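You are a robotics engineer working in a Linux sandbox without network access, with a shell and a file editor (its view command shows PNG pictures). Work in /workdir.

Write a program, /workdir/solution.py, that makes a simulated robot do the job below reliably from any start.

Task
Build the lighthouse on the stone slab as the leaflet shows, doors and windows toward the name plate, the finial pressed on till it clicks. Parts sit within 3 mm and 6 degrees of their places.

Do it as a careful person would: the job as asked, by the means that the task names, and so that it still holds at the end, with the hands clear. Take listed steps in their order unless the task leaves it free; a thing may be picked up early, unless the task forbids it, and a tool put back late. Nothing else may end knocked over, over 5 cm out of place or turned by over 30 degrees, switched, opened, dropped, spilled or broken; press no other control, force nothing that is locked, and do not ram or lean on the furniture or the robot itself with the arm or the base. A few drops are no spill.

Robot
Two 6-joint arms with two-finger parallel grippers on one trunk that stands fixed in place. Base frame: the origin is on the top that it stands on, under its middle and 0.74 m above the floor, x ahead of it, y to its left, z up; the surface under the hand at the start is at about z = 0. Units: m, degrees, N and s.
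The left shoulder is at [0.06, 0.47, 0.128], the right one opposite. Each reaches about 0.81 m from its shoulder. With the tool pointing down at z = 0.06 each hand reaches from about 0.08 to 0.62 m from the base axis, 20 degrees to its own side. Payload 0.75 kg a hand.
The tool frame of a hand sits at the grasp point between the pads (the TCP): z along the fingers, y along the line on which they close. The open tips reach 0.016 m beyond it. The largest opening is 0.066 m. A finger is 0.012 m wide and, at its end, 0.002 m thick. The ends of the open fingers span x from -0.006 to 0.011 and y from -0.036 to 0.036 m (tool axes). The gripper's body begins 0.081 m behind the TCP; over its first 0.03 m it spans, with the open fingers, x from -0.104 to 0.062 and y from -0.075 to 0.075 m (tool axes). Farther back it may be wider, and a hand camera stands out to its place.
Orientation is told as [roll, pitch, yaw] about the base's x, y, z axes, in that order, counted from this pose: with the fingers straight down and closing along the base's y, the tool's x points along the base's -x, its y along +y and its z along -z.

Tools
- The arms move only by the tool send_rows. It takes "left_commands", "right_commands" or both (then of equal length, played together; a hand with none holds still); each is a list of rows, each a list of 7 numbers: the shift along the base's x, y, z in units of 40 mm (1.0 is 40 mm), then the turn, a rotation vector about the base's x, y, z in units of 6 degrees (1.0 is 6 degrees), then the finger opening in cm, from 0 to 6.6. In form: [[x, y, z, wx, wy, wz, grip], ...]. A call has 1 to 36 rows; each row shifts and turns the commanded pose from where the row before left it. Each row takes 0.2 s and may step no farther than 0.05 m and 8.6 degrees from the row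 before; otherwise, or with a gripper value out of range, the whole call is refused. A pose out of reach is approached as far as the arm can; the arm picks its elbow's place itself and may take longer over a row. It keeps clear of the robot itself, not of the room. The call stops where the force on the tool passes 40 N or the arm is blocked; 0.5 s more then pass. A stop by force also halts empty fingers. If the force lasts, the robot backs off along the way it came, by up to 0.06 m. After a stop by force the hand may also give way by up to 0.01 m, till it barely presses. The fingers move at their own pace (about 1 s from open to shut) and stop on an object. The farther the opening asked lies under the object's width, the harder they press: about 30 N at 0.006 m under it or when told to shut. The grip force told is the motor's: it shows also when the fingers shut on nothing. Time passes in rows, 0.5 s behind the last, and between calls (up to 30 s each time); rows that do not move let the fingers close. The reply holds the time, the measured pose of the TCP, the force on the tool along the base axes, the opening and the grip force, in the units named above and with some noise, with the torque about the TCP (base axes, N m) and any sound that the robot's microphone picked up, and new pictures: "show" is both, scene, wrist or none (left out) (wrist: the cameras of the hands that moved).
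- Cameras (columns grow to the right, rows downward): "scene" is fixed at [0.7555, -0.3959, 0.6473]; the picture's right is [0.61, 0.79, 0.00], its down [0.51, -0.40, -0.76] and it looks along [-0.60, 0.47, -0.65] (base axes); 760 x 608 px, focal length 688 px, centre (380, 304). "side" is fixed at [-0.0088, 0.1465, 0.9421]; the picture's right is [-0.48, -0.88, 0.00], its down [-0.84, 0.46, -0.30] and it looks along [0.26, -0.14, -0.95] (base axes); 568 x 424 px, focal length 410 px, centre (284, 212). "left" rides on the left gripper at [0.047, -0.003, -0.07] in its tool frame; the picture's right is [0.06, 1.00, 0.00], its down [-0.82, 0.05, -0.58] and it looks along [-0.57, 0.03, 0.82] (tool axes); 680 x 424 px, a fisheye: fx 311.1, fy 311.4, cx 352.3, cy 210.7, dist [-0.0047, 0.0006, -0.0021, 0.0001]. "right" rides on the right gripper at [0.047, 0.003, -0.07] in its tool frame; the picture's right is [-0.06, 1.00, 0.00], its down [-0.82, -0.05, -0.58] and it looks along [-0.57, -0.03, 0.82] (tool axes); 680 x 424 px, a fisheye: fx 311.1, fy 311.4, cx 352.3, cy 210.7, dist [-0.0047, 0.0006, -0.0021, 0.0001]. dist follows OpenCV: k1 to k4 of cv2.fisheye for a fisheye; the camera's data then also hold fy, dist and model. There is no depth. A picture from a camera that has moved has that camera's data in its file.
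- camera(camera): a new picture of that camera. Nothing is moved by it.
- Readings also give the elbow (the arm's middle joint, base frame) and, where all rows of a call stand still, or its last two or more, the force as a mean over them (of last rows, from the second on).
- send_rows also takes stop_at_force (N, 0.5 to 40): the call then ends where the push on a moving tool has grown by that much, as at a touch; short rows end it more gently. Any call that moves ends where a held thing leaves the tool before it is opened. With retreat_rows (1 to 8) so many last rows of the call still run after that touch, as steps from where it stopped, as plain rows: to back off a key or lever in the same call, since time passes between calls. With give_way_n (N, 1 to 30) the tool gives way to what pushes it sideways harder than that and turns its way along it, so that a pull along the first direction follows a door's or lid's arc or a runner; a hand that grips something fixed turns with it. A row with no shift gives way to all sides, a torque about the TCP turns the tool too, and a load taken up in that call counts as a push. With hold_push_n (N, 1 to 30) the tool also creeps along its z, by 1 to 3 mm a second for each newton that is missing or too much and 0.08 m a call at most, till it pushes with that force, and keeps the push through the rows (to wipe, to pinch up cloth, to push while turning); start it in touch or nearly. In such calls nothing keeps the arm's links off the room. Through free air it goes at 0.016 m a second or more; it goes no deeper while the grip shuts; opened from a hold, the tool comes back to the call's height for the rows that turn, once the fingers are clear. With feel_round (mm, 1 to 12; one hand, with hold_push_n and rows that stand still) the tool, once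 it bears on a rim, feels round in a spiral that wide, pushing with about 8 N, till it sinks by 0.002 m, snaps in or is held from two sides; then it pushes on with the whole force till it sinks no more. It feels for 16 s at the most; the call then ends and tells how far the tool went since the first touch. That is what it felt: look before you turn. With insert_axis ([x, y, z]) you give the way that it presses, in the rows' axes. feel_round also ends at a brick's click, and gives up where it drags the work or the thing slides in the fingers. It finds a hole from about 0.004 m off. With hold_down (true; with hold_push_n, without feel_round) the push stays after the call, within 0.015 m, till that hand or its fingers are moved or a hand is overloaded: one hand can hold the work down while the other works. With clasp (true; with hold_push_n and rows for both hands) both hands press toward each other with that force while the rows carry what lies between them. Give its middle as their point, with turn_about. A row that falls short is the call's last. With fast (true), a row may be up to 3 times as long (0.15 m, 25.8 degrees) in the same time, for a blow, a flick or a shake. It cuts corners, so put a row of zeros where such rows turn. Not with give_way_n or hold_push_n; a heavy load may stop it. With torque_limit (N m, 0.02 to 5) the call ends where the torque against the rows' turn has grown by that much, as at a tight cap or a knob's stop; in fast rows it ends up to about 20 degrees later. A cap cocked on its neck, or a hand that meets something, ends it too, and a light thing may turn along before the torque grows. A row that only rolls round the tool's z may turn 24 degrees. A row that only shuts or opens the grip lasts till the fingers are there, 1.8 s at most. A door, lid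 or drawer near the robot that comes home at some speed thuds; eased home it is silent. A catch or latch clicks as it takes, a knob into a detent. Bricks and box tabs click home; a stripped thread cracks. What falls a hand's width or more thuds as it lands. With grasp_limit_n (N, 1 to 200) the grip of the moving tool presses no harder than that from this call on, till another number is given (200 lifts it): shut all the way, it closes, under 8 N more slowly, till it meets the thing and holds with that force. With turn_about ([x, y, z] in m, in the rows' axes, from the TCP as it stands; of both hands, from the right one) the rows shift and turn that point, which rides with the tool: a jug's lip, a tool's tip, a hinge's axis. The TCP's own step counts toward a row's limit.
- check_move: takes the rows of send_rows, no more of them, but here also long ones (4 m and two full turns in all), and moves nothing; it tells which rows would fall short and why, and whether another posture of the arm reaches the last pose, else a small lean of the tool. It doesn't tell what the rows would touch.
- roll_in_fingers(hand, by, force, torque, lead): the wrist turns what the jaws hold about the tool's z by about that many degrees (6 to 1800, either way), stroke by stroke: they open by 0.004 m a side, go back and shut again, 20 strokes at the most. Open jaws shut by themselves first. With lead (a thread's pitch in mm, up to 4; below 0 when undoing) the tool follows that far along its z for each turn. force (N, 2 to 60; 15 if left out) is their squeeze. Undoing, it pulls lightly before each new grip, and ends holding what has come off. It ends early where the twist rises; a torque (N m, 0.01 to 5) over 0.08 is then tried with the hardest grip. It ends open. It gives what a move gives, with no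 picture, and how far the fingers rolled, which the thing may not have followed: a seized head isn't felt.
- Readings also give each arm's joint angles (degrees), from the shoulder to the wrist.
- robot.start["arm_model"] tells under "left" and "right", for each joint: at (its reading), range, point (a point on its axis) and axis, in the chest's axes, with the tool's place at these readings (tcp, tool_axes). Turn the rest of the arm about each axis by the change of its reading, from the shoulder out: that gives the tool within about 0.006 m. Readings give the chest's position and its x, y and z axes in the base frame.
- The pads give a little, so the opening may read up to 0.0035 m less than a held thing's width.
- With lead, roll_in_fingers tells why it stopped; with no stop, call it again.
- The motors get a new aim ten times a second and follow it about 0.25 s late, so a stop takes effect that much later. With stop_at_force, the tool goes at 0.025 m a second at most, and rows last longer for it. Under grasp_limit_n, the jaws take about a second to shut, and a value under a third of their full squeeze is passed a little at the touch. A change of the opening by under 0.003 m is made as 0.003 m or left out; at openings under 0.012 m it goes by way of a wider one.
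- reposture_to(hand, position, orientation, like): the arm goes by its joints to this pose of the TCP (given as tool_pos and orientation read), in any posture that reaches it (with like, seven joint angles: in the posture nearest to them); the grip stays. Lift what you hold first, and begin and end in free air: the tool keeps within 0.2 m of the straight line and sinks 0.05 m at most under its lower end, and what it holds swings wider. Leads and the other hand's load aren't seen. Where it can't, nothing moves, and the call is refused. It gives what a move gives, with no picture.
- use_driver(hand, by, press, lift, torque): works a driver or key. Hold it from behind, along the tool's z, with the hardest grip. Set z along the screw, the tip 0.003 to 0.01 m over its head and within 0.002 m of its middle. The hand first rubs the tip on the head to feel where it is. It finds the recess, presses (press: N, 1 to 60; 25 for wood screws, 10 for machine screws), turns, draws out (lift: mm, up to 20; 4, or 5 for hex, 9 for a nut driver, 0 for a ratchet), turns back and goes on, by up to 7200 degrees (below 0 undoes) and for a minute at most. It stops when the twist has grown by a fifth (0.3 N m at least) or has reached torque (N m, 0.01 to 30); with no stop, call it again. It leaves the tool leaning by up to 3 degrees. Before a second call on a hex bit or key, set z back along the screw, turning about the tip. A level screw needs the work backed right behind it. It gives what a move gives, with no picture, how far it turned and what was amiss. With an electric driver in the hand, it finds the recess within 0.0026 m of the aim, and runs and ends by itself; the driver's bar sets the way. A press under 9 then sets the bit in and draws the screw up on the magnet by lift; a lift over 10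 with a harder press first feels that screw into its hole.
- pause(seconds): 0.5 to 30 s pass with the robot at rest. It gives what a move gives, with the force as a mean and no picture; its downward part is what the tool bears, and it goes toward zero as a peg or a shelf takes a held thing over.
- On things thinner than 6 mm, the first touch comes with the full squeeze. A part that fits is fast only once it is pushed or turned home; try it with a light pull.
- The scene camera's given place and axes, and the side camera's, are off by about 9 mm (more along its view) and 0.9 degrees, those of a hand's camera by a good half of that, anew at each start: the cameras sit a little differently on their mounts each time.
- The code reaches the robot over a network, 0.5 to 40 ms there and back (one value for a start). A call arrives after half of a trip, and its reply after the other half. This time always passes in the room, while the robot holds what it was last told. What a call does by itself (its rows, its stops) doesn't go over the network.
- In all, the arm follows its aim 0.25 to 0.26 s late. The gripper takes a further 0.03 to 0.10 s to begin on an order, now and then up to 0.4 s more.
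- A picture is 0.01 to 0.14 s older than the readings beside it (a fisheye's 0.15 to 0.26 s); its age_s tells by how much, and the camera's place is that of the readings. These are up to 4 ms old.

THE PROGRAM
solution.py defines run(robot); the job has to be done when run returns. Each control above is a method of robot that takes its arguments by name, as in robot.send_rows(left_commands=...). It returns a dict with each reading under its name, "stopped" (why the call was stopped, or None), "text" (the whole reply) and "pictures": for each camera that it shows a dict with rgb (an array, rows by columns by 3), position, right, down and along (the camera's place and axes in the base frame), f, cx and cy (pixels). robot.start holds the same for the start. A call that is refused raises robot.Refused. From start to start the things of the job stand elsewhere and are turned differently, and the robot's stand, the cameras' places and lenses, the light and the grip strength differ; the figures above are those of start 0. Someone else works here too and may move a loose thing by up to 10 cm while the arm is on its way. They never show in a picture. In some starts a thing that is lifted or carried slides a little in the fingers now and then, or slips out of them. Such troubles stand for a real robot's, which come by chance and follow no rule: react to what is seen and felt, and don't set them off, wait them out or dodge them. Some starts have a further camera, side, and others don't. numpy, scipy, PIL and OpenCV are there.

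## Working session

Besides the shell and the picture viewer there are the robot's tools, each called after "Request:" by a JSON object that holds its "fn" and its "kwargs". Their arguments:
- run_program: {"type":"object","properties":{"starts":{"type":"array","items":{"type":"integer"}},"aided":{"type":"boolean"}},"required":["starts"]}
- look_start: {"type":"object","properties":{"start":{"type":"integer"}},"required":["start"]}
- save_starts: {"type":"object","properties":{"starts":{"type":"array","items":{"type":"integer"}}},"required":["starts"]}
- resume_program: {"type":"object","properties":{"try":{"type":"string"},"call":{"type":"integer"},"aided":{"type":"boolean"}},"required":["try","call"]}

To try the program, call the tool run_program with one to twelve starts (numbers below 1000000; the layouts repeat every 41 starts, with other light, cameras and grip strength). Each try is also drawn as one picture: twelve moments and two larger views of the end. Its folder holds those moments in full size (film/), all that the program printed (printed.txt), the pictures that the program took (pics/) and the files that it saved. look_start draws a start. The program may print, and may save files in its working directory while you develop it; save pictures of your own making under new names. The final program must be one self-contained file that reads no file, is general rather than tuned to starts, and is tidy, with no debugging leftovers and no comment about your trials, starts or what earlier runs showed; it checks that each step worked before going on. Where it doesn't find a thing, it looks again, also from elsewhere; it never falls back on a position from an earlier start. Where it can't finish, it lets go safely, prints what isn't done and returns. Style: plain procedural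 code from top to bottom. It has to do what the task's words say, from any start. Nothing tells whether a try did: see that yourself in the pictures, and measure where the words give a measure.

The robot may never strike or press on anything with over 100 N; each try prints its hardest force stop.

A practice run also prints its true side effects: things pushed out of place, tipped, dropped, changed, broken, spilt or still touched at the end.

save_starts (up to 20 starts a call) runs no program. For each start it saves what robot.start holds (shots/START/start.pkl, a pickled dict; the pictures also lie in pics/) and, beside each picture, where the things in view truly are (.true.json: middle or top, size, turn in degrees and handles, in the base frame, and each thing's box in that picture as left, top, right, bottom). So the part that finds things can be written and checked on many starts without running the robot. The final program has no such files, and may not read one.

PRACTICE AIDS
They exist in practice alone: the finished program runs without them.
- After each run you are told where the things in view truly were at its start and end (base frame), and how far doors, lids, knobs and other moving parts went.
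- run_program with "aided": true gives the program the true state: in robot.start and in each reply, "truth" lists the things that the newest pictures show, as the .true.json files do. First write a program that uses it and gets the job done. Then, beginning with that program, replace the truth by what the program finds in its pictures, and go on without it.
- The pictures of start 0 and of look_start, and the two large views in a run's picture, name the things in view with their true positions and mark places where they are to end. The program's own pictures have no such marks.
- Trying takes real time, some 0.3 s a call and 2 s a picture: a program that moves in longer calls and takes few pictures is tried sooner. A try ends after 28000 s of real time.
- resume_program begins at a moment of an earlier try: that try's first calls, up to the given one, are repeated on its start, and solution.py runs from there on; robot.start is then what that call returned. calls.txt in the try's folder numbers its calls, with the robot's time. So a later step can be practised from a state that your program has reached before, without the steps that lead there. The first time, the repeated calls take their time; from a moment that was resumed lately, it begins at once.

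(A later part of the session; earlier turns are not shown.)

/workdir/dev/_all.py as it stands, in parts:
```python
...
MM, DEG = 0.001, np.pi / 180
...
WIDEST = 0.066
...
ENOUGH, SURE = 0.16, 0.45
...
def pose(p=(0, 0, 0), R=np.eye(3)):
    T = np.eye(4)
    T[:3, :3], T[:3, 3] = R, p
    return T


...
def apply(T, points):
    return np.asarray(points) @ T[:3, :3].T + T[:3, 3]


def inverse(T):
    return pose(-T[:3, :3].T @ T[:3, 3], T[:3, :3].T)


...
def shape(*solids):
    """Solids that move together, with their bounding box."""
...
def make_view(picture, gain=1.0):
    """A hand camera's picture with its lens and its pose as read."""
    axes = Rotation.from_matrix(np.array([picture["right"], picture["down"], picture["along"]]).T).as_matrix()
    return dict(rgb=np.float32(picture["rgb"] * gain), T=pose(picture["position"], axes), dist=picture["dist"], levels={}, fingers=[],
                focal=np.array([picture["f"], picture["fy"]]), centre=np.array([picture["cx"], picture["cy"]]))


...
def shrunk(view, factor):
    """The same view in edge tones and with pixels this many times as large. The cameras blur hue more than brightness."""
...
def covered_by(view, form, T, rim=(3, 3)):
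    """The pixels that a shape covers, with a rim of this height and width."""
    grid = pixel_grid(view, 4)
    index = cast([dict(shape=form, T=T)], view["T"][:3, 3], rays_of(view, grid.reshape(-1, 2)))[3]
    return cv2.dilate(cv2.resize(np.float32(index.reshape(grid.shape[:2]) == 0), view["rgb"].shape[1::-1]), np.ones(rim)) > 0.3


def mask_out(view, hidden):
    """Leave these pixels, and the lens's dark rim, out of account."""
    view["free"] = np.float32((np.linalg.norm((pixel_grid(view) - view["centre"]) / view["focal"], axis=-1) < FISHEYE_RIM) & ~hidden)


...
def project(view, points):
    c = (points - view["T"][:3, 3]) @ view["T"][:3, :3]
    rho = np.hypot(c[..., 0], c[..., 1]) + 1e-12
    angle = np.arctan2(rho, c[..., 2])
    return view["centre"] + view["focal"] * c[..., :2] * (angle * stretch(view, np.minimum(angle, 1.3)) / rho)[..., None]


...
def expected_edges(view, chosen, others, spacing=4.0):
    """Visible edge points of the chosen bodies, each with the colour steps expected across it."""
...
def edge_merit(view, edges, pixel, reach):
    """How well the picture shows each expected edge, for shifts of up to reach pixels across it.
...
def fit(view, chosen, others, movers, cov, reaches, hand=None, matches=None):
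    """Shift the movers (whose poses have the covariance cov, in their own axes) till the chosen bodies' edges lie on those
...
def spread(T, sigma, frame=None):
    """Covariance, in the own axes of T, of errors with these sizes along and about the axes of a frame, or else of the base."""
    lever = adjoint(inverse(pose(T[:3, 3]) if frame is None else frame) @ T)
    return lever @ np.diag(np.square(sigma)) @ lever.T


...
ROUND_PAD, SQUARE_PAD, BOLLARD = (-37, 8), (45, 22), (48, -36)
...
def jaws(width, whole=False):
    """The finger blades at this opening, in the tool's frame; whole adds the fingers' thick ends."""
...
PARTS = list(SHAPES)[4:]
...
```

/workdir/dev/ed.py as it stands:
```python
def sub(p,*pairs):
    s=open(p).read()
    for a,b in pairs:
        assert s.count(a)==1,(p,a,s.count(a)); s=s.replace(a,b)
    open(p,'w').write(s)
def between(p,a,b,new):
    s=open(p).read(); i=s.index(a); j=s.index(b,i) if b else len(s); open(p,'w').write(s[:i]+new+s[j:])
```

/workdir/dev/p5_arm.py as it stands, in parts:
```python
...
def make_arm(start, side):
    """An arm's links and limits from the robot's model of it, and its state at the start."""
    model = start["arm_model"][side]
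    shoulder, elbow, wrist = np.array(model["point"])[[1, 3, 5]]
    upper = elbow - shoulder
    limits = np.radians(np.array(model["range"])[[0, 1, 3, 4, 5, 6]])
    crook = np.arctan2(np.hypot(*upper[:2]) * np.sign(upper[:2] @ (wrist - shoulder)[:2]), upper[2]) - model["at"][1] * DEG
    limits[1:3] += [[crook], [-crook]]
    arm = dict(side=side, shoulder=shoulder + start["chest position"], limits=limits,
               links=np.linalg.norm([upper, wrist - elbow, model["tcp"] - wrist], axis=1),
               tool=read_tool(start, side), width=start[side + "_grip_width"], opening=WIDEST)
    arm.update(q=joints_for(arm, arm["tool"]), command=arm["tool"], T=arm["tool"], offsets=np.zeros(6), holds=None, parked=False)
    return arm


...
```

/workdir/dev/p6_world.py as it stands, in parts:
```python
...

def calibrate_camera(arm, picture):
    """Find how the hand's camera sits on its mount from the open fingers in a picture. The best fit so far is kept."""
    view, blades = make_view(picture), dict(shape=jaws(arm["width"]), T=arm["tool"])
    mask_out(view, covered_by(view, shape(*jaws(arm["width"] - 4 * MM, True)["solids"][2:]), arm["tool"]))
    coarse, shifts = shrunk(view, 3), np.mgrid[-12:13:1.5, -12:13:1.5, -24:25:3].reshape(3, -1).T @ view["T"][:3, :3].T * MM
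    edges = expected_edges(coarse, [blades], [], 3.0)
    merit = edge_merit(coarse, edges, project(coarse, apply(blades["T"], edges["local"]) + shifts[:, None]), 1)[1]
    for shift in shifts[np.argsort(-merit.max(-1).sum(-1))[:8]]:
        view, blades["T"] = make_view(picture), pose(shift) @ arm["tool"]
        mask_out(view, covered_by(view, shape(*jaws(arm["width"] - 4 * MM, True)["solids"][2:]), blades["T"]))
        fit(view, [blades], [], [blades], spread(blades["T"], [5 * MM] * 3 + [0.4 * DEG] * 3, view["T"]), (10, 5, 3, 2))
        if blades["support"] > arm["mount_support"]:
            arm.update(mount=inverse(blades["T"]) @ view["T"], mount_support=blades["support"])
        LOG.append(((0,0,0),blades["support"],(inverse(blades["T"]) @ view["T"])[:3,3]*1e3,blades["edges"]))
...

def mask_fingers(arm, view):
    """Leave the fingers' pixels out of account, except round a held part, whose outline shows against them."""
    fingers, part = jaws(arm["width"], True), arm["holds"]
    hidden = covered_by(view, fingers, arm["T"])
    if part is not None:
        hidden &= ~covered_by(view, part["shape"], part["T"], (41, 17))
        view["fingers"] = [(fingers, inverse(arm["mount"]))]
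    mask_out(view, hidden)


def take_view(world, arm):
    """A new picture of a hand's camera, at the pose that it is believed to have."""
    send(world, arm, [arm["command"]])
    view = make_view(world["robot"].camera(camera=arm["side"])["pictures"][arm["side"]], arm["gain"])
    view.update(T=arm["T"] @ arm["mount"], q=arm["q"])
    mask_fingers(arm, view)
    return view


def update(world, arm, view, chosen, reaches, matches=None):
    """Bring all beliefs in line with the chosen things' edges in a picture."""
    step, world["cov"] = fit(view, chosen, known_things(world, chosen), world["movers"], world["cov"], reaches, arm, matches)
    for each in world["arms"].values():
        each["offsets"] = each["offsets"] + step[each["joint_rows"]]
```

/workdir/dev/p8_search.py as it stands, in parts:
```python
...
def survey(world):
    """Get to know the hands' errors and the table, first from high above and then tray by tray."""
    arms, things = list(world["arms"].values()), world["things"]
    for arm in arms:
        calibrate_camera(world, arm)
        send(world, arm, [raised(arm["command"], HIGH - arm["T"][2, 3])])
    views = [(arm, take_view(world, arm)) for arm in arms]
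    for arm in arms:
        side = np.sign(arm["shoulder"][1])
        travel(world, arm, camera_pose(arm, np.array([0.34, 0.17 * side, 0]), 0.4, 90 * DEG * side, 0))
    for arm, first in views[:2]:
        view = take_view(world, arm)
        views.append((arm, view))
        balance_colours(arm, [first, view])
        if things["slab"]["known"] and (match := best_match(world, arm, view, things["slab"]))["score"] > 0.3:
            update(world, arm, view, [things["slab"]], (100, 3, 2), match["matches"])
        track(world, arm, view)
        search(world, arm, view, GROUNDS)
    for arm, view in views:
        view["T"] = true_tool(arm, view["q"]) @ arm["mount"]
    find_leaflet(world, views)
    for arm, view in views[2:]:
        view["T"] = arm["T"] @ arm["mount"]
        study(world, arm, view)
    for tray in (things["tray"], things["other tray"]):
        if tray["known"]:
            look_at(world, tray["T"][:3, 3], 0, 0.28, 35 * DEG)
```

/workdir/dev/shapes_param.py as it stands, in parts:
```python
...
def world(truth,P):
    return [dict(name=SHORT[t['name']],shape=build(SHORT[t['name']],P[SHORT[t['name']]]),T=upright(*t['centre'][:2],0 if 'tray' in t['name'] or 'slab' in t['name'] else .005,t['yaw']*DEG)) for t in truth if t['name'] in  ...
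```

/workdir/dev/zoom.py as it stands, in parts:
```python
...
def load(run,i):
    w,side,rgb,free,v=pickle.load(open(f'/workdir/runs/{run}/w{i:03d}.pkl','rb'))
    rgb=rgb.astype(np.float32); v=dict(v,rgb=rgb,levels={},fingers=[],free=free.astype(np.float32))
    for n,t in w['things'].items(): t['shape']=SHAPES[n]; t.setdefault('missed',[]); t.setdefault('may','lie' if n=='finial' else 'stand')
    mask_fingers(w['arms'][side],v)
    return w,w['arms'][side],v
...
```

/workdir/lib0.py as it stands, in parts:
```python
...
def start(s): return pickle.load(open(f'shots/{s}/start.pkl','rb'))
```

```bash
cd /workdir/dev && python3 - <<'E'
from ed import *
between('p6_world.py','def calibrate_camera','def mask_fingers','''def blade_view(arm, picture, T):
    """A view that leaves out the thick ends of the fingers, taken to be at T."""
    view = make_view(picture)
    mask_out(view, covered_by(view, shape(*jaws(arm["width"] - 4 * MM, True)["solids"][2:]), T))
    return view


def calibrate_camera(arm, picture):
    """Find how the hand's camera sits on its mount from the open fingers in a picture. The best fit so far is kept."""
    coarse, blades = shrunk(blade_view(arm, picture, arm["tool"]), 3), dict(shape=jaws(arm["width"]), T=arm["tool"])
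    shifts = np.mgrid[-12:13:1.5, -12:13:1.5, -24:25:3].reshape(3, -1).T @ coarse["T"][:3, :3].T * MM
    edges = expected_edges(coarse, [blades], [], 3.0)
    merit = edge_merit(coarse, edges, project(coarse, apply(blades["T"], edges["local"]) + shifts[:, None]), 1)[1]
    for shift in shifts[np.argsort(-merit.max(-1).sum(-1))[:6]]:
        blades["T"] = pose(shift) @ arm["tool"]
        view = blade_view(arm, picture, blades["T"])
        fit(view, [blades], [], [blades], spread(blades["T"], [5 * MM] * 3 + [0.4 * DEG] * 3, view["T"]), (10, 5, 3, 2))
        if blades["support"] > arm["mount_support"]:
            arm.update(mount=inverse(blades["T"]) @ view["T"], mount_support=blades["support"])


''')
sub('p6_world.py',('''    view = make_view(world["robot"].camera(camera=arm["side"])["pictures"][arm["side"]], arm["gain"])
''','''    picture = world["robot"].camera(camera=arm["side"])["pictures"][arm["side"]]
    if arm["mount_support"] < SURE and arm["opening"] == WIDEST:
        calibrate_camera(arm, picture)
    view = make_view(picture, arm["gain"])
'''))
sub('p8_search.py',('calibrate_camera(world, arm)','calibrate_camera(arm, world["robot"].start["pictures"][arm["side"]])'))
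sub('p5_arm.py',('''width=start[side + "_grip_width"], opening=WIDEST)''','''width=start[side + "_grip_width"], opening=WIDEST, mount_support=-1, gain=1.0)'''))
E
cat x_dbg.py; cat > t_stack.py <<'E'
from viz import *
import os,re
for run in sorted(os.listdir('/workdir/runs')):
    if any(run.startswith(a) for a in sys.argv[1:]):
        f=sorted(glob.glob(f'/workdir/runs/{run}/w*.pkl'))
        if not f: continue
        w=pickle.load(open(f[-1],'rb'))[0]; th=w['things']
        if not th['dome']['built']: continue
        ax=apply(th['slab']['T'],np.array([*ROUND_PAD,24])*MM)
        print(run,'believed',*[(th[n]['T'][:2,3]-ax[:2])*1e3 for n in PARTS[3:]])
E
python3 t_stack.py 032 028 027
```

```text
_LOG=open('log.txt','w'); _W={}; _TRUTH={}
def log(*a): print(*a,file=_LOG); _LOG.flush()
_NAMES={'stone slab':'slab','black gallery':'gallery','yellow lamp':'lamp','clear lantern':'lantern','green dome':'dome','white cottage':'cottage','red roof':'roof','orange life ring':'life ring','brass finial':'finial','lighthouse leaflet':'leaflet'}
def _tname(t): return _NAMES.get(t['name'],t['name'])
def _rel(world,part):
    b=world['things'][STEPS[part['name']]['base']]
    return difference(part['T'],seat_of(world,part,yaw_of(part['T'])))*SC if b['known'] else None
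_study=study; _n=[0]
def study(world,arm,view,wanted=None):
    before=arm['T']; pb=_W.get('part') and _W['part']['T']; t0=time.process_time(); sc0={n:t['score'] for n,t in world['things'].items()}
    pickle.dump((dict({k:v for k,v in world.items() if k not in('robot','things','movers','arms')},**_slim(world)),arm['side'],view['rgb'].clip(0,255).round().astype(np.uint8),view['free']>0,{k:view[k] for k in('T','dist','focal','centre')}),open(f'w{_n[0]:03d}.pkl','wb'))
    _study(world,arm,view,wanted)
    r=world['robot']; tr={_tname(t):t for t in r.last.get('truth',[])}
    for n,t in tr.items():
        o=_TRUTH.get(n)
        if o and np.linalg.norm(np.subtract(t['centre'],o['centre']))>.004 and not (n==_W.get('part',{}).get('name') and _W.get('stage') not in('close_on','look_at')): log('    !! MOVED',n,np.array(o['centre'])*1e3,np.array(t['centre'])*1e3,'tilt',t['tilt'],'since V',o['v'])
        t['v']=_n[0]
    _TRUTH.update(tr)
    im=view['rgb'][...,::-1].clip(0,255).astype(np.uint8).copy()
    for t in known_things(world):
        e=t.get('matches')
        if not t.get('edges') or e is None: continue
        ok=e['merit']>.2
        for u,f,m in zip(e['pixel'],e['found'],ok): cv2.circle(im,tuple(u.round().astype(int).tolist()),1,(0,255,0) if m and np.linalg.norm(u-f)<1 else (255,0,255),-1)
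    im=np.ascontiguousarray(im[::-1,::-1]); p=_W.get('part')
    cv2.putText(im,f"{_n[0]} {p and p['name']} {_W.get('stage')}",(90,416),0,.6,(0,255,255),1); cv2.imwrite(f'v{_n[0]:03d}.jpg',im)
    s=f"  V{_n[0]} {arm['side'][0]} t{r.t:.0f} c{r.n} hand{difference(arm['T'],before)*SC}"
    if p and p['known']:
        b=world['things'][STEPS[p['name']]['base']]
        s+=f" part{difference(p['T'],pb)*SC} {p.get('support',0):.2f}/{p.get('edges')} base {b.get('support',0):.2f}/{b.get('edges')}"
        if b['known'] and np.abs(_rel(world,p)[:2]).max()<30: s+=f" REL{_rel(world,p)}"
        if p['name'] in tr: s+=f" err{(middle(p)-tr[p['name']]['centre'])*1e3} tilt{tr[p['name']]['tilt']}"+(f" yaw{wrap(yaw_of(p['T'])/DEG-tr[p['name']]['yaw'],360):.0f}" if has_front(p) else '')
    log(s,['LOST '+n for n,t in world['things'].items() if sc0[n] and not t['score']] or '',f'{time.process_time()-t0:.1f}s'); _n[0]+=1
def _slim(world):
    for t in world['things'].values(): t.pop('matches',None)
    return {k:world[k] for k in('things','movers','arms')}
_adopt=adopt
def adopt(world,arm,view,thing,match):
    old=thing['score']; _adopt(world,arm,view,thing,match); tr={_tname(t):t for t in world['robot'].last.get('truth',[])}; t=tr.get(thing['name']) or _TRUTH.get(thing['name'])
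    log('    adopt',thing['name'],f"{old:.2f}>{match['score']:.2f}",middle(thing)*1e3,f"up{thing['T'][2,2]:.1f}",f"err{(middle(thing)-t['centre'])*1e3} tilt{t['tilt']}" if t else '')
_cl=check_load
def check_load(world,arm,view):
    b=arm['holds']['T']; _cl(world,arm,view)
    if arm['holds']['T'] is not b: log('    !! SLID',arm['holds']['name'],difference(arm['holds']['T'],b)*SC)
_tr=take_readings
def take_readings(world,r):
    held=[a['holds'] for a in world['arms'].values()]; _tr(world,r)
    extra=[l for l in r['text'].split('\n') if not l.startswith(('left_','right_','chest','t:','left joints allow','right joints allow','stops so far'))]
    if extra: log('    !! c',world['robot'].n,[e.replace('hand out of reach, approached as far as the arm can','SHORT')[:130] for e in extra])
    for h,a in zip(held,world['arms'].values()):
        if h is not None and a['holds'] is None: log('    !! DROPPED',h['name'],a['width'])
_send=send
def send(world,arm,commands,**k):
    r=_send(world,arm,commands,**k)
    if _W.get('stage')=='press_home': log('      p',arm['T'][:3,3]*1e3,rotvec(arm['T'][:3,:3]@tool_axes(0,0))/DEG,arm['force'])
    return r
_route=route
def route(*a):
    r=_route(*a)
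    if r[0]>0: log('    !! NARROW',_W.get('stage'),round(r[0]*1e3,1))
    return r
_steer=steer
def steer(world,arm,body,error):
    b=body['T']; r=_steer(world,arm,body,error)
    log('      s',error*SC,'->',difference(body['T'],b)*SC,'F',arm['force'],'' if r else 'STOP')
    return r
def _staged(f):
    def g(world,*a,**k):
        old=_W.get('stage'); _W['stage']=f.__name__
        for x in a:
            if isinstance(x,dict) and x.get('name') in PARTS: _W['part']=x
        t0=time.process_time(); r=f(world,*a,**k); arm=a[0] if a and isinstance(a[0],dict) and 'side' in a[0] else None
        log(' ',f.__name__,_W.get('part',{}).get('name'),'=>',r if isinstance(r,(bool,np.bool_,float,str)) or r is None else (r['arm']['side'],round(r['merit'],2),'tilt',round(np.arctan2(-r['grip'][2,0],-r['grip'][2,2])/DEG)) if isinstance(r,dict) and 'merit' in r else type(r).__name__,f"w{arm['width']*1e3:.1f} q{(arm['q']/DEG).round()}" if arm else '',f'{time.process_time()-t0:.1f}s')
        _W['stage']=old; return r
    return g
for _f in 'next_move close_on fit_in see_on_seat set_down travel press_home carry look_at survey inspect'.split():
    if _f in globals(): globals()[_f]=_staged(globals()[_f])

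_close=close_on
def close_on(world,part,plan):
    tilt=lambda T: round(np.arctan2(-T[2,0],-T[2,2])/DEG)
    log(f"PLAN {part['name']} {plan['arm']['side']} {plan['merit']:.1f} pick {tilt(part['T']@plan['grip'])} place {tilt(plan['goal']@plan['grip'])} w{plan['width']*1e3:.0f} open{plan['opening']*1e3:.0f} to",plan['goal'][:3,3]*1e3,'' if plan['direct'] else f"detour up{part['T'][2,2]:.1f}>{plan['goal'][2,2]:.1f}")
    return _close(world,part,plan)
_build=build
def build(world,parts):
    out=''
    for n,t in world['things'].items():
        tr=_TRUTH.get(n)
        if not t['known']: out+=f' !! NO {n};'
        elif tr and (n=='leaflet' or np.linalg.norm((middle(t)-tr['centre'])[:2])>.015): out+=f" {'!!'*int(np.linalg.norm((middle(t)-tr['centre'])[:2])>.015)} {n} {((middle(t)-tr['centre'])[:2]*1e3).round()} {wrap(yaw_of(t['T'])/DEG-tr['yaw'],360):.1f};"
    log('SURVEY',out)
    return _build(world,parts)
_run=run
def run(robot):
    try: _run(Recorder(robot))
    except Exception: print(traceback.format_exc()); log(traceback.format_exc())
    print('pics',_n[0],'cpu',round(time.process_time()),_verdict())
def _verdict():
    if not all(n in _TRUTH for n in PARTS+['slab']): return ''
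    s=_TRUTH['slab']; P={'slab':upright(*s['centre'][:2],0,s['yaw']*DEG)}; off=[]; yaw=[]
    for n,st in STEPS.items():
        P[n]=P[st['base']]@st['seat']; t=_TRUTH[n]; e=(middle(dict(T=P[n],shape=SHAPES[n]))-t['centre'])*1e3
        off.append((round(float(np.linalg.norm(e)),1),n))
        if st['turns']: yaw.append((abs(wrap(t['yaw']-s['yaw'],360/st['turns'])),n))
    return f"worst {max(off)} {max(yaw)} tilt {max(_TRUTH[n]['tilt'] for n in PARTS)}"
027_start1013 believed [ 0.6 -0.4] [0.3 0.8] [ 0.3 -0.8] [ 0.1 -0.6] [-0.4 -0.4] [-0.8 -1.1] [-0.8 -0.4] [-1.1 -0.4] [-1.1 -0.3]
027_start2014 believed [ 0.3 -1. ] [ 0.6 -0.6] [ 1.  -1.2] [ 0.7 -1. ] [ 0.5 -1.3] [ 0.4 -1.9] [ 0.5 -2. ] [ 0.8 -2.3] [ 0.8 -2.4]
027_start3028 believed [ 0.1 -0.6] [ 0.3 -0. ] [ 0.4 -0.9] [-0.2 -1. ] [-0.7 -1. ] [-0.8 -1.5] [-1.2 -1.1] [-1.6 -1.4] [-1.5 -1.6]
027_start4 believed [ 0.1 -0. ] [0.4 0.1] [ 0.8 -0.7] [ 0.6 -0.9] [ 0.5 -0.3] [ 0.9 -0.6] [ 0.8 -0.1] [ 1.  -0.1] [1.2 0. ]
027_start4021 believed [-0.3 -0. ] [0.5 1.3] [0.7 0.3] [0.6 0.3] [0.8 0.5] [ 1.2 -0. ] [0.5 0.2] [ 0.8 -0.1] [ 0.8 -0.3]
027_start5019 believed [-0.9  0.2] [-1.1  0.5] [-1.2 -0.2] [-1.3 -0.1] [-0.7 -0.2] [-0.4 -0.6] [-0.8 -0.4] [-1.  -0.3] [-1.  -0.3]
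027_start6020 believed [-0.4  0.5] [-0.7  0.3] [-1.3  0.2] [-1.6  0.3] [-1.9  0.4] [-1.8  0.3] [-1.9  1.1] [-2.2  1.3] [-2.2  1.3]
028_start1013 believed [ 0.9 -0.8] [ 0.7 -0.5] [ 0.9 -0.6] [ 0.7 -1. ] [ 0.8 -0.5] [ 0.2 -0.6] [ 0.3 -0.3] [ 0.1 -1.1] [ 0.1 -1.4]
028_start12 believed [-0.2  1. ] [0.3 1.5] [0.  1.7] [-0.1  2. ] [-0.   2.6] [-0.4  3.1] [0.3 3. ] [-0.   3.3] [-0.1  3.5]
032_start11205 believed [0.2 0.9] [0.8 1.3] [0.4 1.3] [0.8 2.1] [0.7 2.2] [-0.5  2.7] [0.9 2.6] [1.6 3.5] [1.4 3.6]
032_start11412 believed [ 0.9 -0.4] [ 1.4 -0.6] [ 1.8 -0.5] [ 1.7 -0.7] [ 2.2 -0.9] [ 2.2 -1.5] [ 1.9 -0.8] [ 1.8 -1.2] [ 1.9 -1.5]
032_start11536 believed [ 0.5 -0.2] [0.8 0.3] [0.4 1.1] [0.7 1.2] [1.2 1.1] [1.4 0.1] [1.2 0.8] [1.2 0.3] [1.3 0.3]
032_start12033 believed [ 0.3 -0.4] [-0.1 -0.2] [-1.3 -1.3] [-0.8 -1.5] [-1.  -1.8] [-0.6 -1.8] [-0.7 -2.1] [-0.3 -2. ] [-0.1 -2.1]
032_start12116 believed [-0.2  0.7] [-0.6  1.1] [-0.4  0.3] [-0.8  0.1] [-0.9 -0.7] [-1.  -1.1] [-1.3 -0.6] [-1.3 -1.5] [-1.3 -1.8]
```

```bash
cd /workdir && for r in 032_start11205 032_start11412; do echo == $r; grep -v '^      s' runs/$r/log.txt | awk '/^  V[0-9]/{ if (match($0,/REL\[[^]]*\]/)) {r=substr($0,RSTART,RLENGTH); gsub(/  +/," ",r); last2=last; last=r} } /fit_in.*True/{printf "%s %s | %s", $2 $3, last2, last} /see_on_seat/{print " | " last}'; done
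```

```text
== 032_start11205
cottage=> REL[ 0.1 -0.1 14.5 -0.1 0.4 -0.2] | REL[ 1.4 -1.8 0.3 -0.2 0.3 -0.6] | REL[ 0.3 -0.5 -0.1 -0. -0. 0.7]
roof=> REL[ 0.6 -0.1 15. -0.6 0.3 -0.4] | REL[ 1.3 -1.7 1.4 -1.1 0.1 -0.6] | REL[-0.3 -0.4 0.1 -0.1 -0. 0.6]
lifering REL[ 0.1 0.6 30.4 0.9 -0. -0. ] | REL[ 0.4 0.1 -0.1 1.4 -0.6 0. ] | REL[ 0.3 -0.2 0.1 0. -0. -0. ]
doordrum REL[-0.6 0.1 13.5 -0.3 0.7 0.1] | REL[-0. 0.4 0.4 0.3 0.2 0.7] | REL[-0. 0.2 0. -0. 0. -0.6]
widered REL[ 0.8 0.2 15.6 -0.2 0.1 0. ] | REL[ 0.1 0.6 -0.3 -0.2 0.1 0. ] | REL[-0.2 0.1 -0. 0. -0. -0. ]
windowdrum REL[-0.3 -0.1 13.3 -0.2 0.3 -0.1] | REL[-0.4 0.5 -0.1 -0.2 0.6 0.4] | REL[-1.1 -0.1 -0.1 -0. 0. 0.6]
narrowred REL[ 0.9 0.4 15.1 -0.4 -0.2 0. ] | REL[-0.6 0.3 -0.3 -0.4 -0.2 0. ] | REL[-0.4 0.4 -0. -0. -0. -0. ]
gallery=> REL[ 0.3 0.5 15.3 0.3 0.4 0. ] | REL[-0.6 -0.4 -0.1 0. 0.4 -0. ] | REL[-0.4 -0. -0. -0. -0. 0. ]
lamp=> REL[ 0.8 -0.7 13.6 1. 0.5 0. ] | REL[-0.6 0.3 0.2 1.5 1.2 0. ] | REL[-0. 0.2 0. -0. -0. 0. ]
lantern=> REL[-0.9 0.3 16.3 0.6 -0.1 0. ] | REL[ 0.6 -0.1 0.3 0.2 -0.4 0. ] | REL[ 0.4 -0.4 0. -0. 0. -0. ]
dome=> REL[-0.3 0.2 15.8 0.2 0.3 -0. ] | REL[0.3 0.4 0.1 0.5 0.3 0. ] | REL[ 0.3 0.1 -0.1 -0. -0. 0. ]
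finial=> REL[ 0.2 0.4 14.3 0.1 -0.3 -0. ] | REL[ 0.2 -1.1 -0.3 -0.2 -0.5 0. ] | REL[-0.2 -0.5 0. 0. -0. -0. ]
 | REL[ 0.4 0.3 0. 0. -0. -0. ]
 | REL[-0. 0.4 -0. -0. -0. 0. ]
 | REL[ 0.3 0.5 0. -0. 0. -0. ]
 | REL[ 0.3 0.2 0. 0. -0. -0. ]
 | REL[ 0.6 0.7 0. -0. 0. 0. ]
 | REL[-0. 0.1 -0. 0. -0. 0. ]
== 032_start11412
cottage=> REL[ 0.6 -0.4 14.5 -0.4 0.2 -0.2] | REL[ 0.3 0.5 0.9 0.4 -0.6 0.3] | REL[ 0. -0. -0.1 0. -0. -0.7]
roof=> REL[-0.5 -0.3 12.7 -0.8 0.4 0.3] | REL[-0.1 1.5 1.4 -0.3 0.2 0.2] | REL[-0.8 0. 0.1 0.1 -0. -0.1]
lifering REL[-0.1 -0.6 28.5 -0.2 0.5 0. ] | REL[-0.3 0.2 11.3 0.2 0.3 -0. ] | REL[ 0.4 0.1 0. -0. -0. -0. ]
doordrum REL[ 0.2 0.6 14.8 0.2 -0.1 0.2] | REL[-0.4 0.3 -0.1 0.3 -0.2 0.7] | REL[-0.5 0.1 -0.1 0. 0.1 -6.2]
doordrum REL[-0.2 0.3 15.2 -0.1 -0. 0.5] | REL[-0.1 -0.2 -0.1 0.2 0. 0.6] | REL[-0.1 -0.4 -0. -0. 0. 0. ]
doordrum REL[ 0.6 0.2 16.1 0.2 0.1 -0.2] | REL[ 0.1 0.3 -0.1 -0.2 0.6 0.3] | REL[ 0.1 -0.1 -0.1 0. 0.1 0.5]
widered REL[-0.2 0.4 15. -0.3 -0.2 0. ] | REL[-0.1 -0.1 -0.3 -0.3 0. -0. ] | REL[-0.2 -0. -0.1 -0. 0. -0. ]
windowdrum REL[-0.4 0.2 15.9 -0.1 0.5 0.1] | REL[ 0.5 0. 0. 1.2 1.7 -0.1] | REL[-0.2 0.3 -0.1 0. 0. -0.1]
narrowred REL[-0.3 -0. 16.1 -0.2 -0.1 0. ] | REL[-0.1 -0. -0.6 -0.1 0.1 0. ] | REL[-0.2 0. -0.1 0. -0. -0. ]
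gallery=> REL[ 0.2 0.4 16. 0.2 0.2 0. ] | REL[ 0.5 -0.1 0.2 0.2 0. -0. ] | REL[ 0.3 0.2 -0. 0. 0. 0. ]
lamp=> REL[-0.6 0.1 12.5 -1.1 0.3 -0. ] | REL[-0.1 -0.3 -0.3 -2.1 0.4 0. ] | REL[ 0.1 -0.4 -0. 0. 0. -0. ]
lantern=> REL[ 0.1 -0.7 16.1 -0.4 -0.3 -0. ] | REL[-0.2 0. 0.5 -0.1 -0.5 0. ] | REL[-0.3 0.4 0.1 0. -0. -0. ]
dome=> REL[-0.2 0.3 14. 0. 0. -0. ] | REL[ 0.3 -0.2 0.1 -0.1 -0.3 0. ] | REL[ 0.1 -0.3 -0. 0. 0. 0. ]
finial=> REL[ 0.1 0.3 13.5 0.4 -1. 0. ] | REL[ 1.3 0.9 0.5 2.4 -3.2 -0. ] | REL[ 0.4 0.4 0.1 -0. 0. -0. ]
 | REL[ 0. -0.2 -0. -0. 0. -0. ]
```

```bash
cd /workdir && awk '/fit_in finial => True/{p=1} p' runs/032_start11205/log.txt | sed 's/  */ /g' | cut -c1-150 | head -90
```

```text
 fit_in finial => True w13.6 q[-50. 36. 46. -16. 63. 29.] 4.4s
 V108 l t1143 c760 hand[-0.1 -0. -0. -0. -0. -0. ] part[-0.2 -0.3 0. 0. -0. 0.2] 0.59/55 base 0.57/112 REL[-0.2 -0.5 0. 0. -0. -0. ] err[ 2. -1.4 -0.9
 see_on_seat finial => None w65.9 q[-49. 35. 41. -16. 71. 28.] 0.6s
 carry finial => None 13.1s
 travel finial => True w65.9 q[-10. 2. 70. 1. 110. -10.] 0.1s
 travel finial => True w66.0 q[55. 36. 38. -5. 74. 6.] 0.1s
 p [406. -17.4 297. ] [ 13.8 -31.2 44.1] [ 7. 11.9 6.2]
 V109 r t1162 c766 hand[ 1.2 -0.1 -0.2 0. 0.4 -0. ] part[-1.1 0.7 0. 0. -0. 0.5] 0.56/55 base 0.61/110 REL[-0.1 0.6 0. 0. -0. 0. ] err[ 0.9 -0.7 -0.9]
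 p [404.4 -19. 290.9] [ 13.9 -32.9 43.4] [6.4 9.9 5. ]
 s [-3.8 -0.8 -6.9 0.6 -1.6 -0.5] -> [-2.8 -1.5 -5.9 0.8 -1.8 -0.7] F [6.4 9.9 5. ] 
 p [403.9 -18.5 284. ] [ 13.9 -32.9 43.4] [6.6 8.8 5.2]
 s [-0.9 0.4 -6.2 -0.1 -0.2 0. ] -> [-0.6 0.5 -6.9 -0. -0. -0. ] F [6.6 8.8 5.2] 
 p [403.8 -18.5 284.2] [ 14. -33. 43.4] [6.2 9.7 4.7]
 V110 r t1165 c770 hand[-0.2 0.1 0.1 -0. 0.1 -0. ] part[ 0.1 0.1 -0. 0. -0. 0.1] 0.57/59 base 0.63/119 REL[ 0. 0.6 -0. 0. -0. -0. ] err[ 1. -0.6 -0.9]
 p [402.3 -17.4 284.3] [ 14. -32.9 43.8] [ 6.7 10.3 4.4]
 p [402.5 -17. 276.5] [ 13.9 -32.9 43.9] [ 5.8 10.1 4.1]
 s [ 0.6 -0.7 -7.7 -0. -0.2 -0.2] -> [ 0.2 0.3 -7.8 -0.1 -0.1 0.1] F [ 5.8 10.1 4.1] 
 p [401.8 -18. 276.5] [ 13.9 -32.9 43.9] [6.3 9.5 4.6]
 s [ 0.5 -0.9 0. 0. -0.2 -0.3] -> [-0.7 -1. -0. -0. -0. -0. ] F [6.3 9.5 4.6] 
 p [402.3 -18.5 276.4] [ 14. -32.8 43.8] [3.5 5.8 2. ]
 s [ 1. -0.2 0. 0. -0.2 -0.3] -> [ 0.5 -0.5 -0.1 0.1 0.1 -0. ] F [3.5 5.8 2. ] 
 p [403.1 -18.4 276.7] [ 14.1 -32.9 43.8] [5.3 8. 3.9]
 s [ 0.7 0.1 -0.6 -0. -0.2 -0.3] -> [ 0.8 0.1 0.3 0.1 -0. -0. ] F [5.3 8. 3.9] 
 p [403.5 -18.5 275.2] [ 14.1 -33. 43.7] [5.6 9.4 5.3]
 s [ 0.1 0. -1.6 -0.1 -0.2 -0.2] -> [ 0.4 -0.1 -1.5 0.1 -0.1 -0.1] F [5.6 9.4 5.3] 
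 p [403. -19.3 274.5] [ 14. -32.9 43.8] [1.7 3.3 0. ]
 p [403.4 -19.7 274.5] [ 14. -32.9 43.5] [0.4 1.6 0.6]
 p [403.8 -19.8 274.5] [ 13.7 -33.2 43.6] [3.5 5.6 4.4]
 p [403.6 -19.6 273.9] [ 13.9 -33.4 43.6] [-0.3 0.5 5.5]
 p [403.2 -20. 273.7] [ 13.8 -33.2 43.7] [-0.1 -0.9 2.8]
 p [401.9 -21. 272.4] [ 13.4 -32.6 43.3] [-3.5 -5.6 -1. ]
 p [402.1 -20.7 272.4] [ 13.4 -32.7 43.3] [-2.8 -3. 4.5]
 p [402.9 -20. 272.6] [ 13.6 -33. 43.5] [-3.5 -5.4 2.9]
 p [402.8 -19.5 272.5] [ 13.6 -33. 43.8] [-1.8 -2.3 5.1]
 p [403.8 -18.1 272.3] [ 13.6 -33.1 43.8] [-4.5 -6.7 4.6]
 p [403.9 -17.9 272.3] [ 13.6 -33.1 43.8] [-1.9 -2. 8.8]
 p [404.1 -17.6 272.2] [ 13.8 -33.2 43.4] [-0.7 -0.3 11.3]
 p [404.2 -17.8 271.8] [ 13.6 -33.1 43.3] [-3.8 -6.6 8.1]
 p [404.3 -17.2 271. ] [ 13.7 -33.2 43.4] [ 2.7 2.9 16. ]
 p [404.4 -17.2 270.8] [ 13.7 -33.2 43.4] [ 1. 2.2 16.1]
 p [403.9 -17.8 270.4] [ 13.6 -33.2 43.9] [-1. -1.7 15.9]
 p [403.8 -17.8 270.3] [ 13.6 -33.3 43.9] [ 0.6 3.3 19.4]
 p [403.7 -17.9 268.6] [ 13.6 -33. 43.5] [-1.1 -1.4 15.3]
 p [403.7 -17.7 267.7] [ 13.6 -32.9 43.6] [-2.2 -3.3 17.8]
 p [403.8 -17.9 267.6] [ 13.6 -33. 43.6] [ 2.9 3. 23. ]
 p [403.8 -17.9 267.6] [ 13.6 -33.1 43.6] [ 0.1 0.1 21.2]
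 p [404.1 -17.5 267.5] [ 13.8 -33.3 43.6] [ 2.5 4. 26.3]
 p [403.2 -18.4 247.5] [ 12.2 -30.6 44. ] [-0.5 -2.3 10.9]
 p [402.8 -19.4 268.1] [ 13.3 -32.3 43.8] [ 2.1 1.9 -1.7]
 p [401.8 -22.3 319.1] [ 14.2 -34. 43.5] [-6.6 -8.2 -6.3]
 p [400.8 -21.9 319.6] [ 14.3 -33.6 43.5] [-4.8 -9.1 -5.9]
 V111 r t1196 c804 hand[-0.1 0. 0.1 -0. -0. 0. ] part[ 0.3 0.3 -0. 0. -0. 0. ] 0.58/56 base 0.63/76 REL[ 0.4 0.3 0. 0. -0. -0. ] err[ 1. -1.4 -1. ] ti
 see_on_seat finial => None w65.5 q[55. 33. 38. -6. 73. 7.] 0.6s
 press_home finial => None 2.4s
 travel finial => True w65.5 q[55. 35. 39. -5. 72. 6.] 0.0s
 p [404.9 -14.7 292.1] [ 13.9 -31.5 44.5] [ 7.6 11.9 4.8]
 V112 r t1200 c808 hand[-0.1 -0. 0.1 -0. -0.1 -0. ] part[ 0. -0. -0. 0. -0. -0.] 0.59/54 base 0.61/110 REL[ 0.3 0.3 -0. 0. -0. -0. ] err[ 1.1 -1.4 -1.
 p [406.7 -17.1 287.5] [ 13.8 -32.6 43.5] [6.8 9.9 4.4]
 s [ 0.4 -2.4 -3.7 0.6 -1.1 -0.8] -> [ 1.9 -2.4 -4.8 0.6 -0.8 -1. ] F [6.8 9.9 4.4] 
 p [406.5 -18.8 285.8] [ 13.6 -32.7 43.3] [7.3 9.5 5.3]
 s [-1. -0.7 -2.3 0.1 -0.4 0. ] -> [-0.3 -1.7 -1.7 -0.1 -0.1 -0.2] F [7.3 9.5 5.3] 
 p [406.7 -19.1 284.7] [ 13.6 -32.7 43.2] [ 6.4 10.1 4.8]
 s [-0.8 0.5 -1.6 0.2 -0.3 0.2] -> [ 0.2 -0.3 -1.1 -0. -0. -0.1] F [ 6.4 10.1 4.8] 
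 p [405.6 -18.2 284.3] [ 13.6 -32.7 43.2] [4.5 7.3 2.5]
 s [-0.9 0.7 0. 0.2 -0.3 0.3] -> [-1.1 0.9 -0.4 -0. -0. -0. ] F [4.5 7.3 2.5] 
 p [405.6 -18.2 284.3] [ 13.6 -32.7 43.2] [7.1 8.5 3.8]
 V113 r t1204 c814 hand[ 0.1 0. 0. 0. 0. -0. ] part[ 0.1 0.1 -0. 0. -0. -0. ] 0.60/59 base 0.62/116 REL[ 0.3 0.3 -0. 0. -0. -0. ] err[ 1.1 -1.3 -1. ] 
 p [404.9 -17.2 284.6] [ 13.7 -33. 43.3] [ 6.3 10.4 3.9]
 p [404.2 -17.5 276.5] [ 13.8 -32.9 43.5] [ 7.6 10.1 4.5]
 s [ 0.3 -0.6 -8. -0. -0.2 0.2] -> [-0.7 -0.3 -8.1 -0.1 0.1 0.2] F [ 7.6 10.1 4.5] 
 p [404.1 -17.8 276.2] [ 13.9 -32.9 43.4] [ 6.7 10.1 4.6]
 s [ 0.8 -0.4 -0.2 0.1 -0.2 0.1] -> [-0.1 -0.3 -0.3 0.1 -0. -0. ] F [ 6.7 10.1 4.6] 
 p [405.3 -19. 276.3] [ 13.8 -32.8 43.3] [ 2.8 4.9 -0.3]
 s [ 0.9 -0.2 0. -0. -0.2 0.1] -> [ 1.2 -1.2 0.1 -0.1 0.1 -0.1] F [ 2.8 4.9 -0.3] 
 p [405.4 -18.9 276.3] [ 13.8 -32.9 43.3] [2.7 4.5 0.5]
 s [ 0. 0.7 -0.7 0. -0.3 0.2] -> [ 0.1 0.1 -0. 0.1 -0.1 -0. ] F [2.7 4.5 0.5] 
 p [405.4 -18.9 276.3] [ 13.8 -32.9 43.3] [2.8 3. 0.7]
 s [-0. 0.6 -0.8 -0.1 -0.2 0.2] -> [ 0. 0. 0. 0. 0. -0.] F [2.8 3. 0.7] 
 p [405.5 -18.7 276.5] [ 13.9 -33. 43.3] [4. 6.2 2.9]
 s [-0. 0.6 -0.8 -0.1 -0.2 0.2] -> [ 0.1 0.2 0.2 0.1 -0.1 -0. ] F [4. 6.2 2.9] 
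 p [406.3 -18.3 276.8] [ 14. -33.2 43.2] [6.3 7.1 4. ]
 s [-0.1 0.4 -1.4 -0.1 -0.2 0.2] -> [ 0.8 0.4 0.3 0.2 -0.1 -0. ] F [6.3 7.1 4. ] 
 p [406.2 -18.2 275.9] [ 14.1 -33.1 43.1] [6.3 7.6 4.4]
 s [-0.7 0.2 -1. -0.3 -0.1 0.2] -> [-0.1 0.1 -0.9 0.1 0.1 -0. ] F [6.3 7.6 4.4] 
 p [405.8 -18.6 275.5] [ 14.1 -33.2 43.1] [6.3 8.7 5.8]
 s [-0.6 0.1 -0.3 -0.3 -0.2 0.3] -> [-0.5 -0.4 -0.4 0.1 -0.1 -0. ] F [6.3 8.7 5.8] 
 p [405.2 -18.6 275. ] [ 14.1 -33.2 43. ] [6.4 8.7 6.4]
 p [404.8 -18.9 274.7] [ 13.9 -33.1 43.3] [-1. -1.2 0.1]
 p [405. -18.6 274.5] [ 13.9 -33.2 43.3] [4.1 5.6 7.6]
 p [405. -19. 274.4] [ 13.7 -33.2 43.4] [ 0.9 -0.1 2.9]
```

```bash
cd /workdir && awk '/PLAN door drum/{p=1} /PLAN wide/{p=0} p' runs/032_start11412/log.txt | grep -v '^      s\|travel' | sed 's/  */ /g; s/hand\[[^]]*\]//' | cut -c1-170 | head -60
```

```text
PLAN door drum left 5.9 pick 30 place 30 w58 open66 to [251.8 58.7 24.1] 
 V29 l t387 c205  part[-2.2 0.2 -0. 0. -0. -0.4] 0.53/307 base 0.46/45 err[12.9 -3.5 0.2] tilt0 yaw-0 3.0s
 V30 l t395 c212  part[ 0.3 -0.2 0. 0. -0. 0. ] 0.49/326 base 0.00/0 err[13.2 -3.7 0.2] tilt0 yaw-0 1.9s
 close_on door drum => True 5.3s
 V31 l t405 c222  part[ 0.1 0.7 0.2 0. -0.1 -0.2] 0.51/326 base 0.00/0 err[13. -3.7 -0. ] tilt1 yaw-0 3.6s
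 V32 l t430 c228  part[ 1. -1.3 0.9 0.2 0.3 0. ] 0.52/318 base 0.67/178 REL[ 2.4 -0.2 33.5 0.4 -0.3 -0.6] err[ 8.6 -5.8 -0.4] tilt1 yaw-1 3.4s
 V33 l t436 c232  part[ 0.1 -0. 0.1 -0. 0. 0.2] 0.51/319 base 0.67/165 REL[ 0.2 0.6 14.8 0.2 -0.1 0.2] err[ 8.5 -5.9 -0.1] tilt1 yaw-1 2.3s
 V34 l t448 c247  part[ 0.1 0.1 0.3 0.2 -0.1 0.4] 0.48/294 base 0.64/160 REL[-0.4 0.3 -0.1 0.3 -0.2 0.7] err[ 9. -5.2 0. ] tilt0 yaw-0 3.1s
 fit_in door drum => True w54.4 q[ -78. 42. 72. 33. 83. -116.] 9.6s
 V35 l t456 c252  part[-0.3 0.2 -0.1 0. 0.1 -6.6] 0.52/313 base 0.66/149 REL[-0.5 0.1 -0.1 0. 0.1 -6.2] err[ 8.9 -5.4 0. ] tilt0 yaw-7 2.4s
 see_on_seat door drum => None w64.4 q[ -79. 41. 66. 33. 92. -112.] 3.6s
 carry door drum => None 26.8s
 next_move door drum => ('left', np.float64(5.96), 'tilt', 30) 2.1s
PLAN door drum left 6.0 pick 30 place 30 w58 open66 to [250.4 58.8 24.2] 
 adopt finial 0.00>0.60 [ 277.4 -160.5 12. ] up0.0 err[ 1.4 -2.5 0. ] tilt85
 V36 l t466 c255  part[-0.2 0.6 0.2 -0. 0. 0.1] 0.59/307 base 0.57/220 REL[-0.5 0.1 -0.2 -0. 0.1 -5.9] err[ 8.7 -4.8 0.2] tilt0 yaw-7 3.8s
 V37 l t475 c261  part[ 0. 0. 0. 0. 0. -0.2] 0.54/339 base 0.54/168 REL[-0.5 0.2 -0.2 -0. 0.1 -6.1] err[ 8.7 -4.7 0.3] tilt0 yaw-7 0.7s
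 close_on door drum => True 4.7s
 V38 l t482 c268  part[-0.2 -0.1 0.5 0.1 -0. 0.3] 0.53/336 base 0.60/184 REL[-0.6 2.4 34.1 1.6 0.3 -6. ] err[ 8.3 -5.1 -0.4] tilt1 yaw-7 1.5s
 V39 l t486 c272  part[-0.2 0. -0.2 -0. 0.1 0.7] 0.52/327 base 0.62/189 REL[-0.3 2. 37. -0.2 -0.2 -0.1] err[ 8.1 -4.8 0.6] tilt1 yaw-7 2.2s
 V40 l t491 c276  part[ 0. 0. 0. -0. 0. 0.3] 0.55/328 base 0.56/157 REL[-0.2 0.3 15.2 -0.1 -0. 0.5] err[ 8.3 -5.5 -0.1] tilt0 yaw-6 1.6s
 V41 l t502 c289  part[ 0. -0. -0.1 0. 0.1 0. ] 0.53/328 base 0.45/125 REL[-0.1 -0.2 -0.1 0.2 0. 0.6] err[ 8.6 -5.1 0.5] tilt0 yaw-6 1.8s
 fit_in door drum => True w54.8 q[-78. 33. 88. 40. 62. -95.] 6.0s
 V42 l t508 c294  part[-0.1 -0.2 0. -0. 0. -0.4] 0.60/318 base 0.59/213 REL[-0.1 -0.4 -0. -0. 0. 0. ] err[ 8.5 -5.3 0.7] tilt0 yaw-7 0.8s
 see_on_seat door drum => None w64.8 q[-80. 29. 86. 38. 70. -91.] 1.8s
 carry door drum => None 16.1s
 V43 l t518 c298  part[ 0.8 -0.9 -0. -0. 0. 5.6] 0.65/250 base 0.63/273 REL[ 0.3 -0.9 -0. -0. 0. 5.5] err[ 9.3 -6.2 0.7] tilt0 yaw-1 0.6s
 look_at door drum => None 0.7s
 next_move door drum => ('right', np.float64(5.96), 'tilt', 30) 1.7s
PLAN door drum right 6.0 pick 30 place 30 w58 open66 to [250. 59.9 24.7] 
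 V44 r t544 c305  part[-0.1 -0.5 -0.1 -0. 0. 0. ] 0.57/308 base 0.64/215 REL[-0.2 -0.7 -0.1 -0. 0. 5.5] err[ 9.2 -6.7 0.6] tilt0 yaw-1 1.6s
 V45 r t552 c313  part[ 0.1 0. -0. 0. 0. 0.4] 0.49/334 base 0.58/194 REL[-0. -0.6 -0.1 -0. 0.1 6. ] err[ 9.3 -6.7 0.6] tilt0 yaw-1 0.4s
 close_on door drum => True 2.5s
 V46 r t565 c329  part[-0.1 0.5 -0.2 1.3 -0.4 0.4] 0.56/319 base 0.56/232 REL[ 0.3 -2.2 29.6 -0.2 -0.2 5.7] err[ 9.2 -6.9 0.4] tilt1 yaw-1 1.8s
 V47 r t570 c332  part[0.1 0.1 0.1 0.2 0.1 0.2] 0.56/325 base 0.61/210 REL[-1.6 -6.1 39.8 -0.6 0.7 0.4] err[ 9.6 -6.7 0.5] tilt1 yaw0 1.9s
 V48 r t576 c338  part[ 0.2 -0.1 0.2 0. -0. -0. ] 0.56/325 base 0.62/192 REL[ 0.6 0.2 16.1 0.2 0.1 -0.2] err[ 9.7 -6.6 -0.2] tilt0 yaw-0 1.7s
 V49 r t588 c353  part[-0.1 -0.1 -0.1 -0.7 0.7 0. ] 0.54/321 base 0.64/174 REL[ 0.1 0.3 -0.1 -0.2 0.6 0.3] err[ 9.4 -6.6 0.6] tilt0 yaw0 1.8s
 fit_in door drum => True w55.2 q[ 75. 41. 73. -18. 42. 38.] 5.8s
 V50 r t594 c358  part[ 0.1 -0.1 -0.1 0. 0.1 0. ] 0.55/322 base 0.67/220 REL[ 0.1 -0.1 -0.1 0. 0.1 0.5] err[ 9.5 -6. 0.6] tilt0 yaw0 0.7s
 see_on_seat door drum => None w65.2 q[ 76. 37. 71. -16. 50. 35.] 1.7s
 carry door drum => None 13.7s
 next_move wide red drum => ('left', np.float64(5.96), 'tilt', 30) 1.5s
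```

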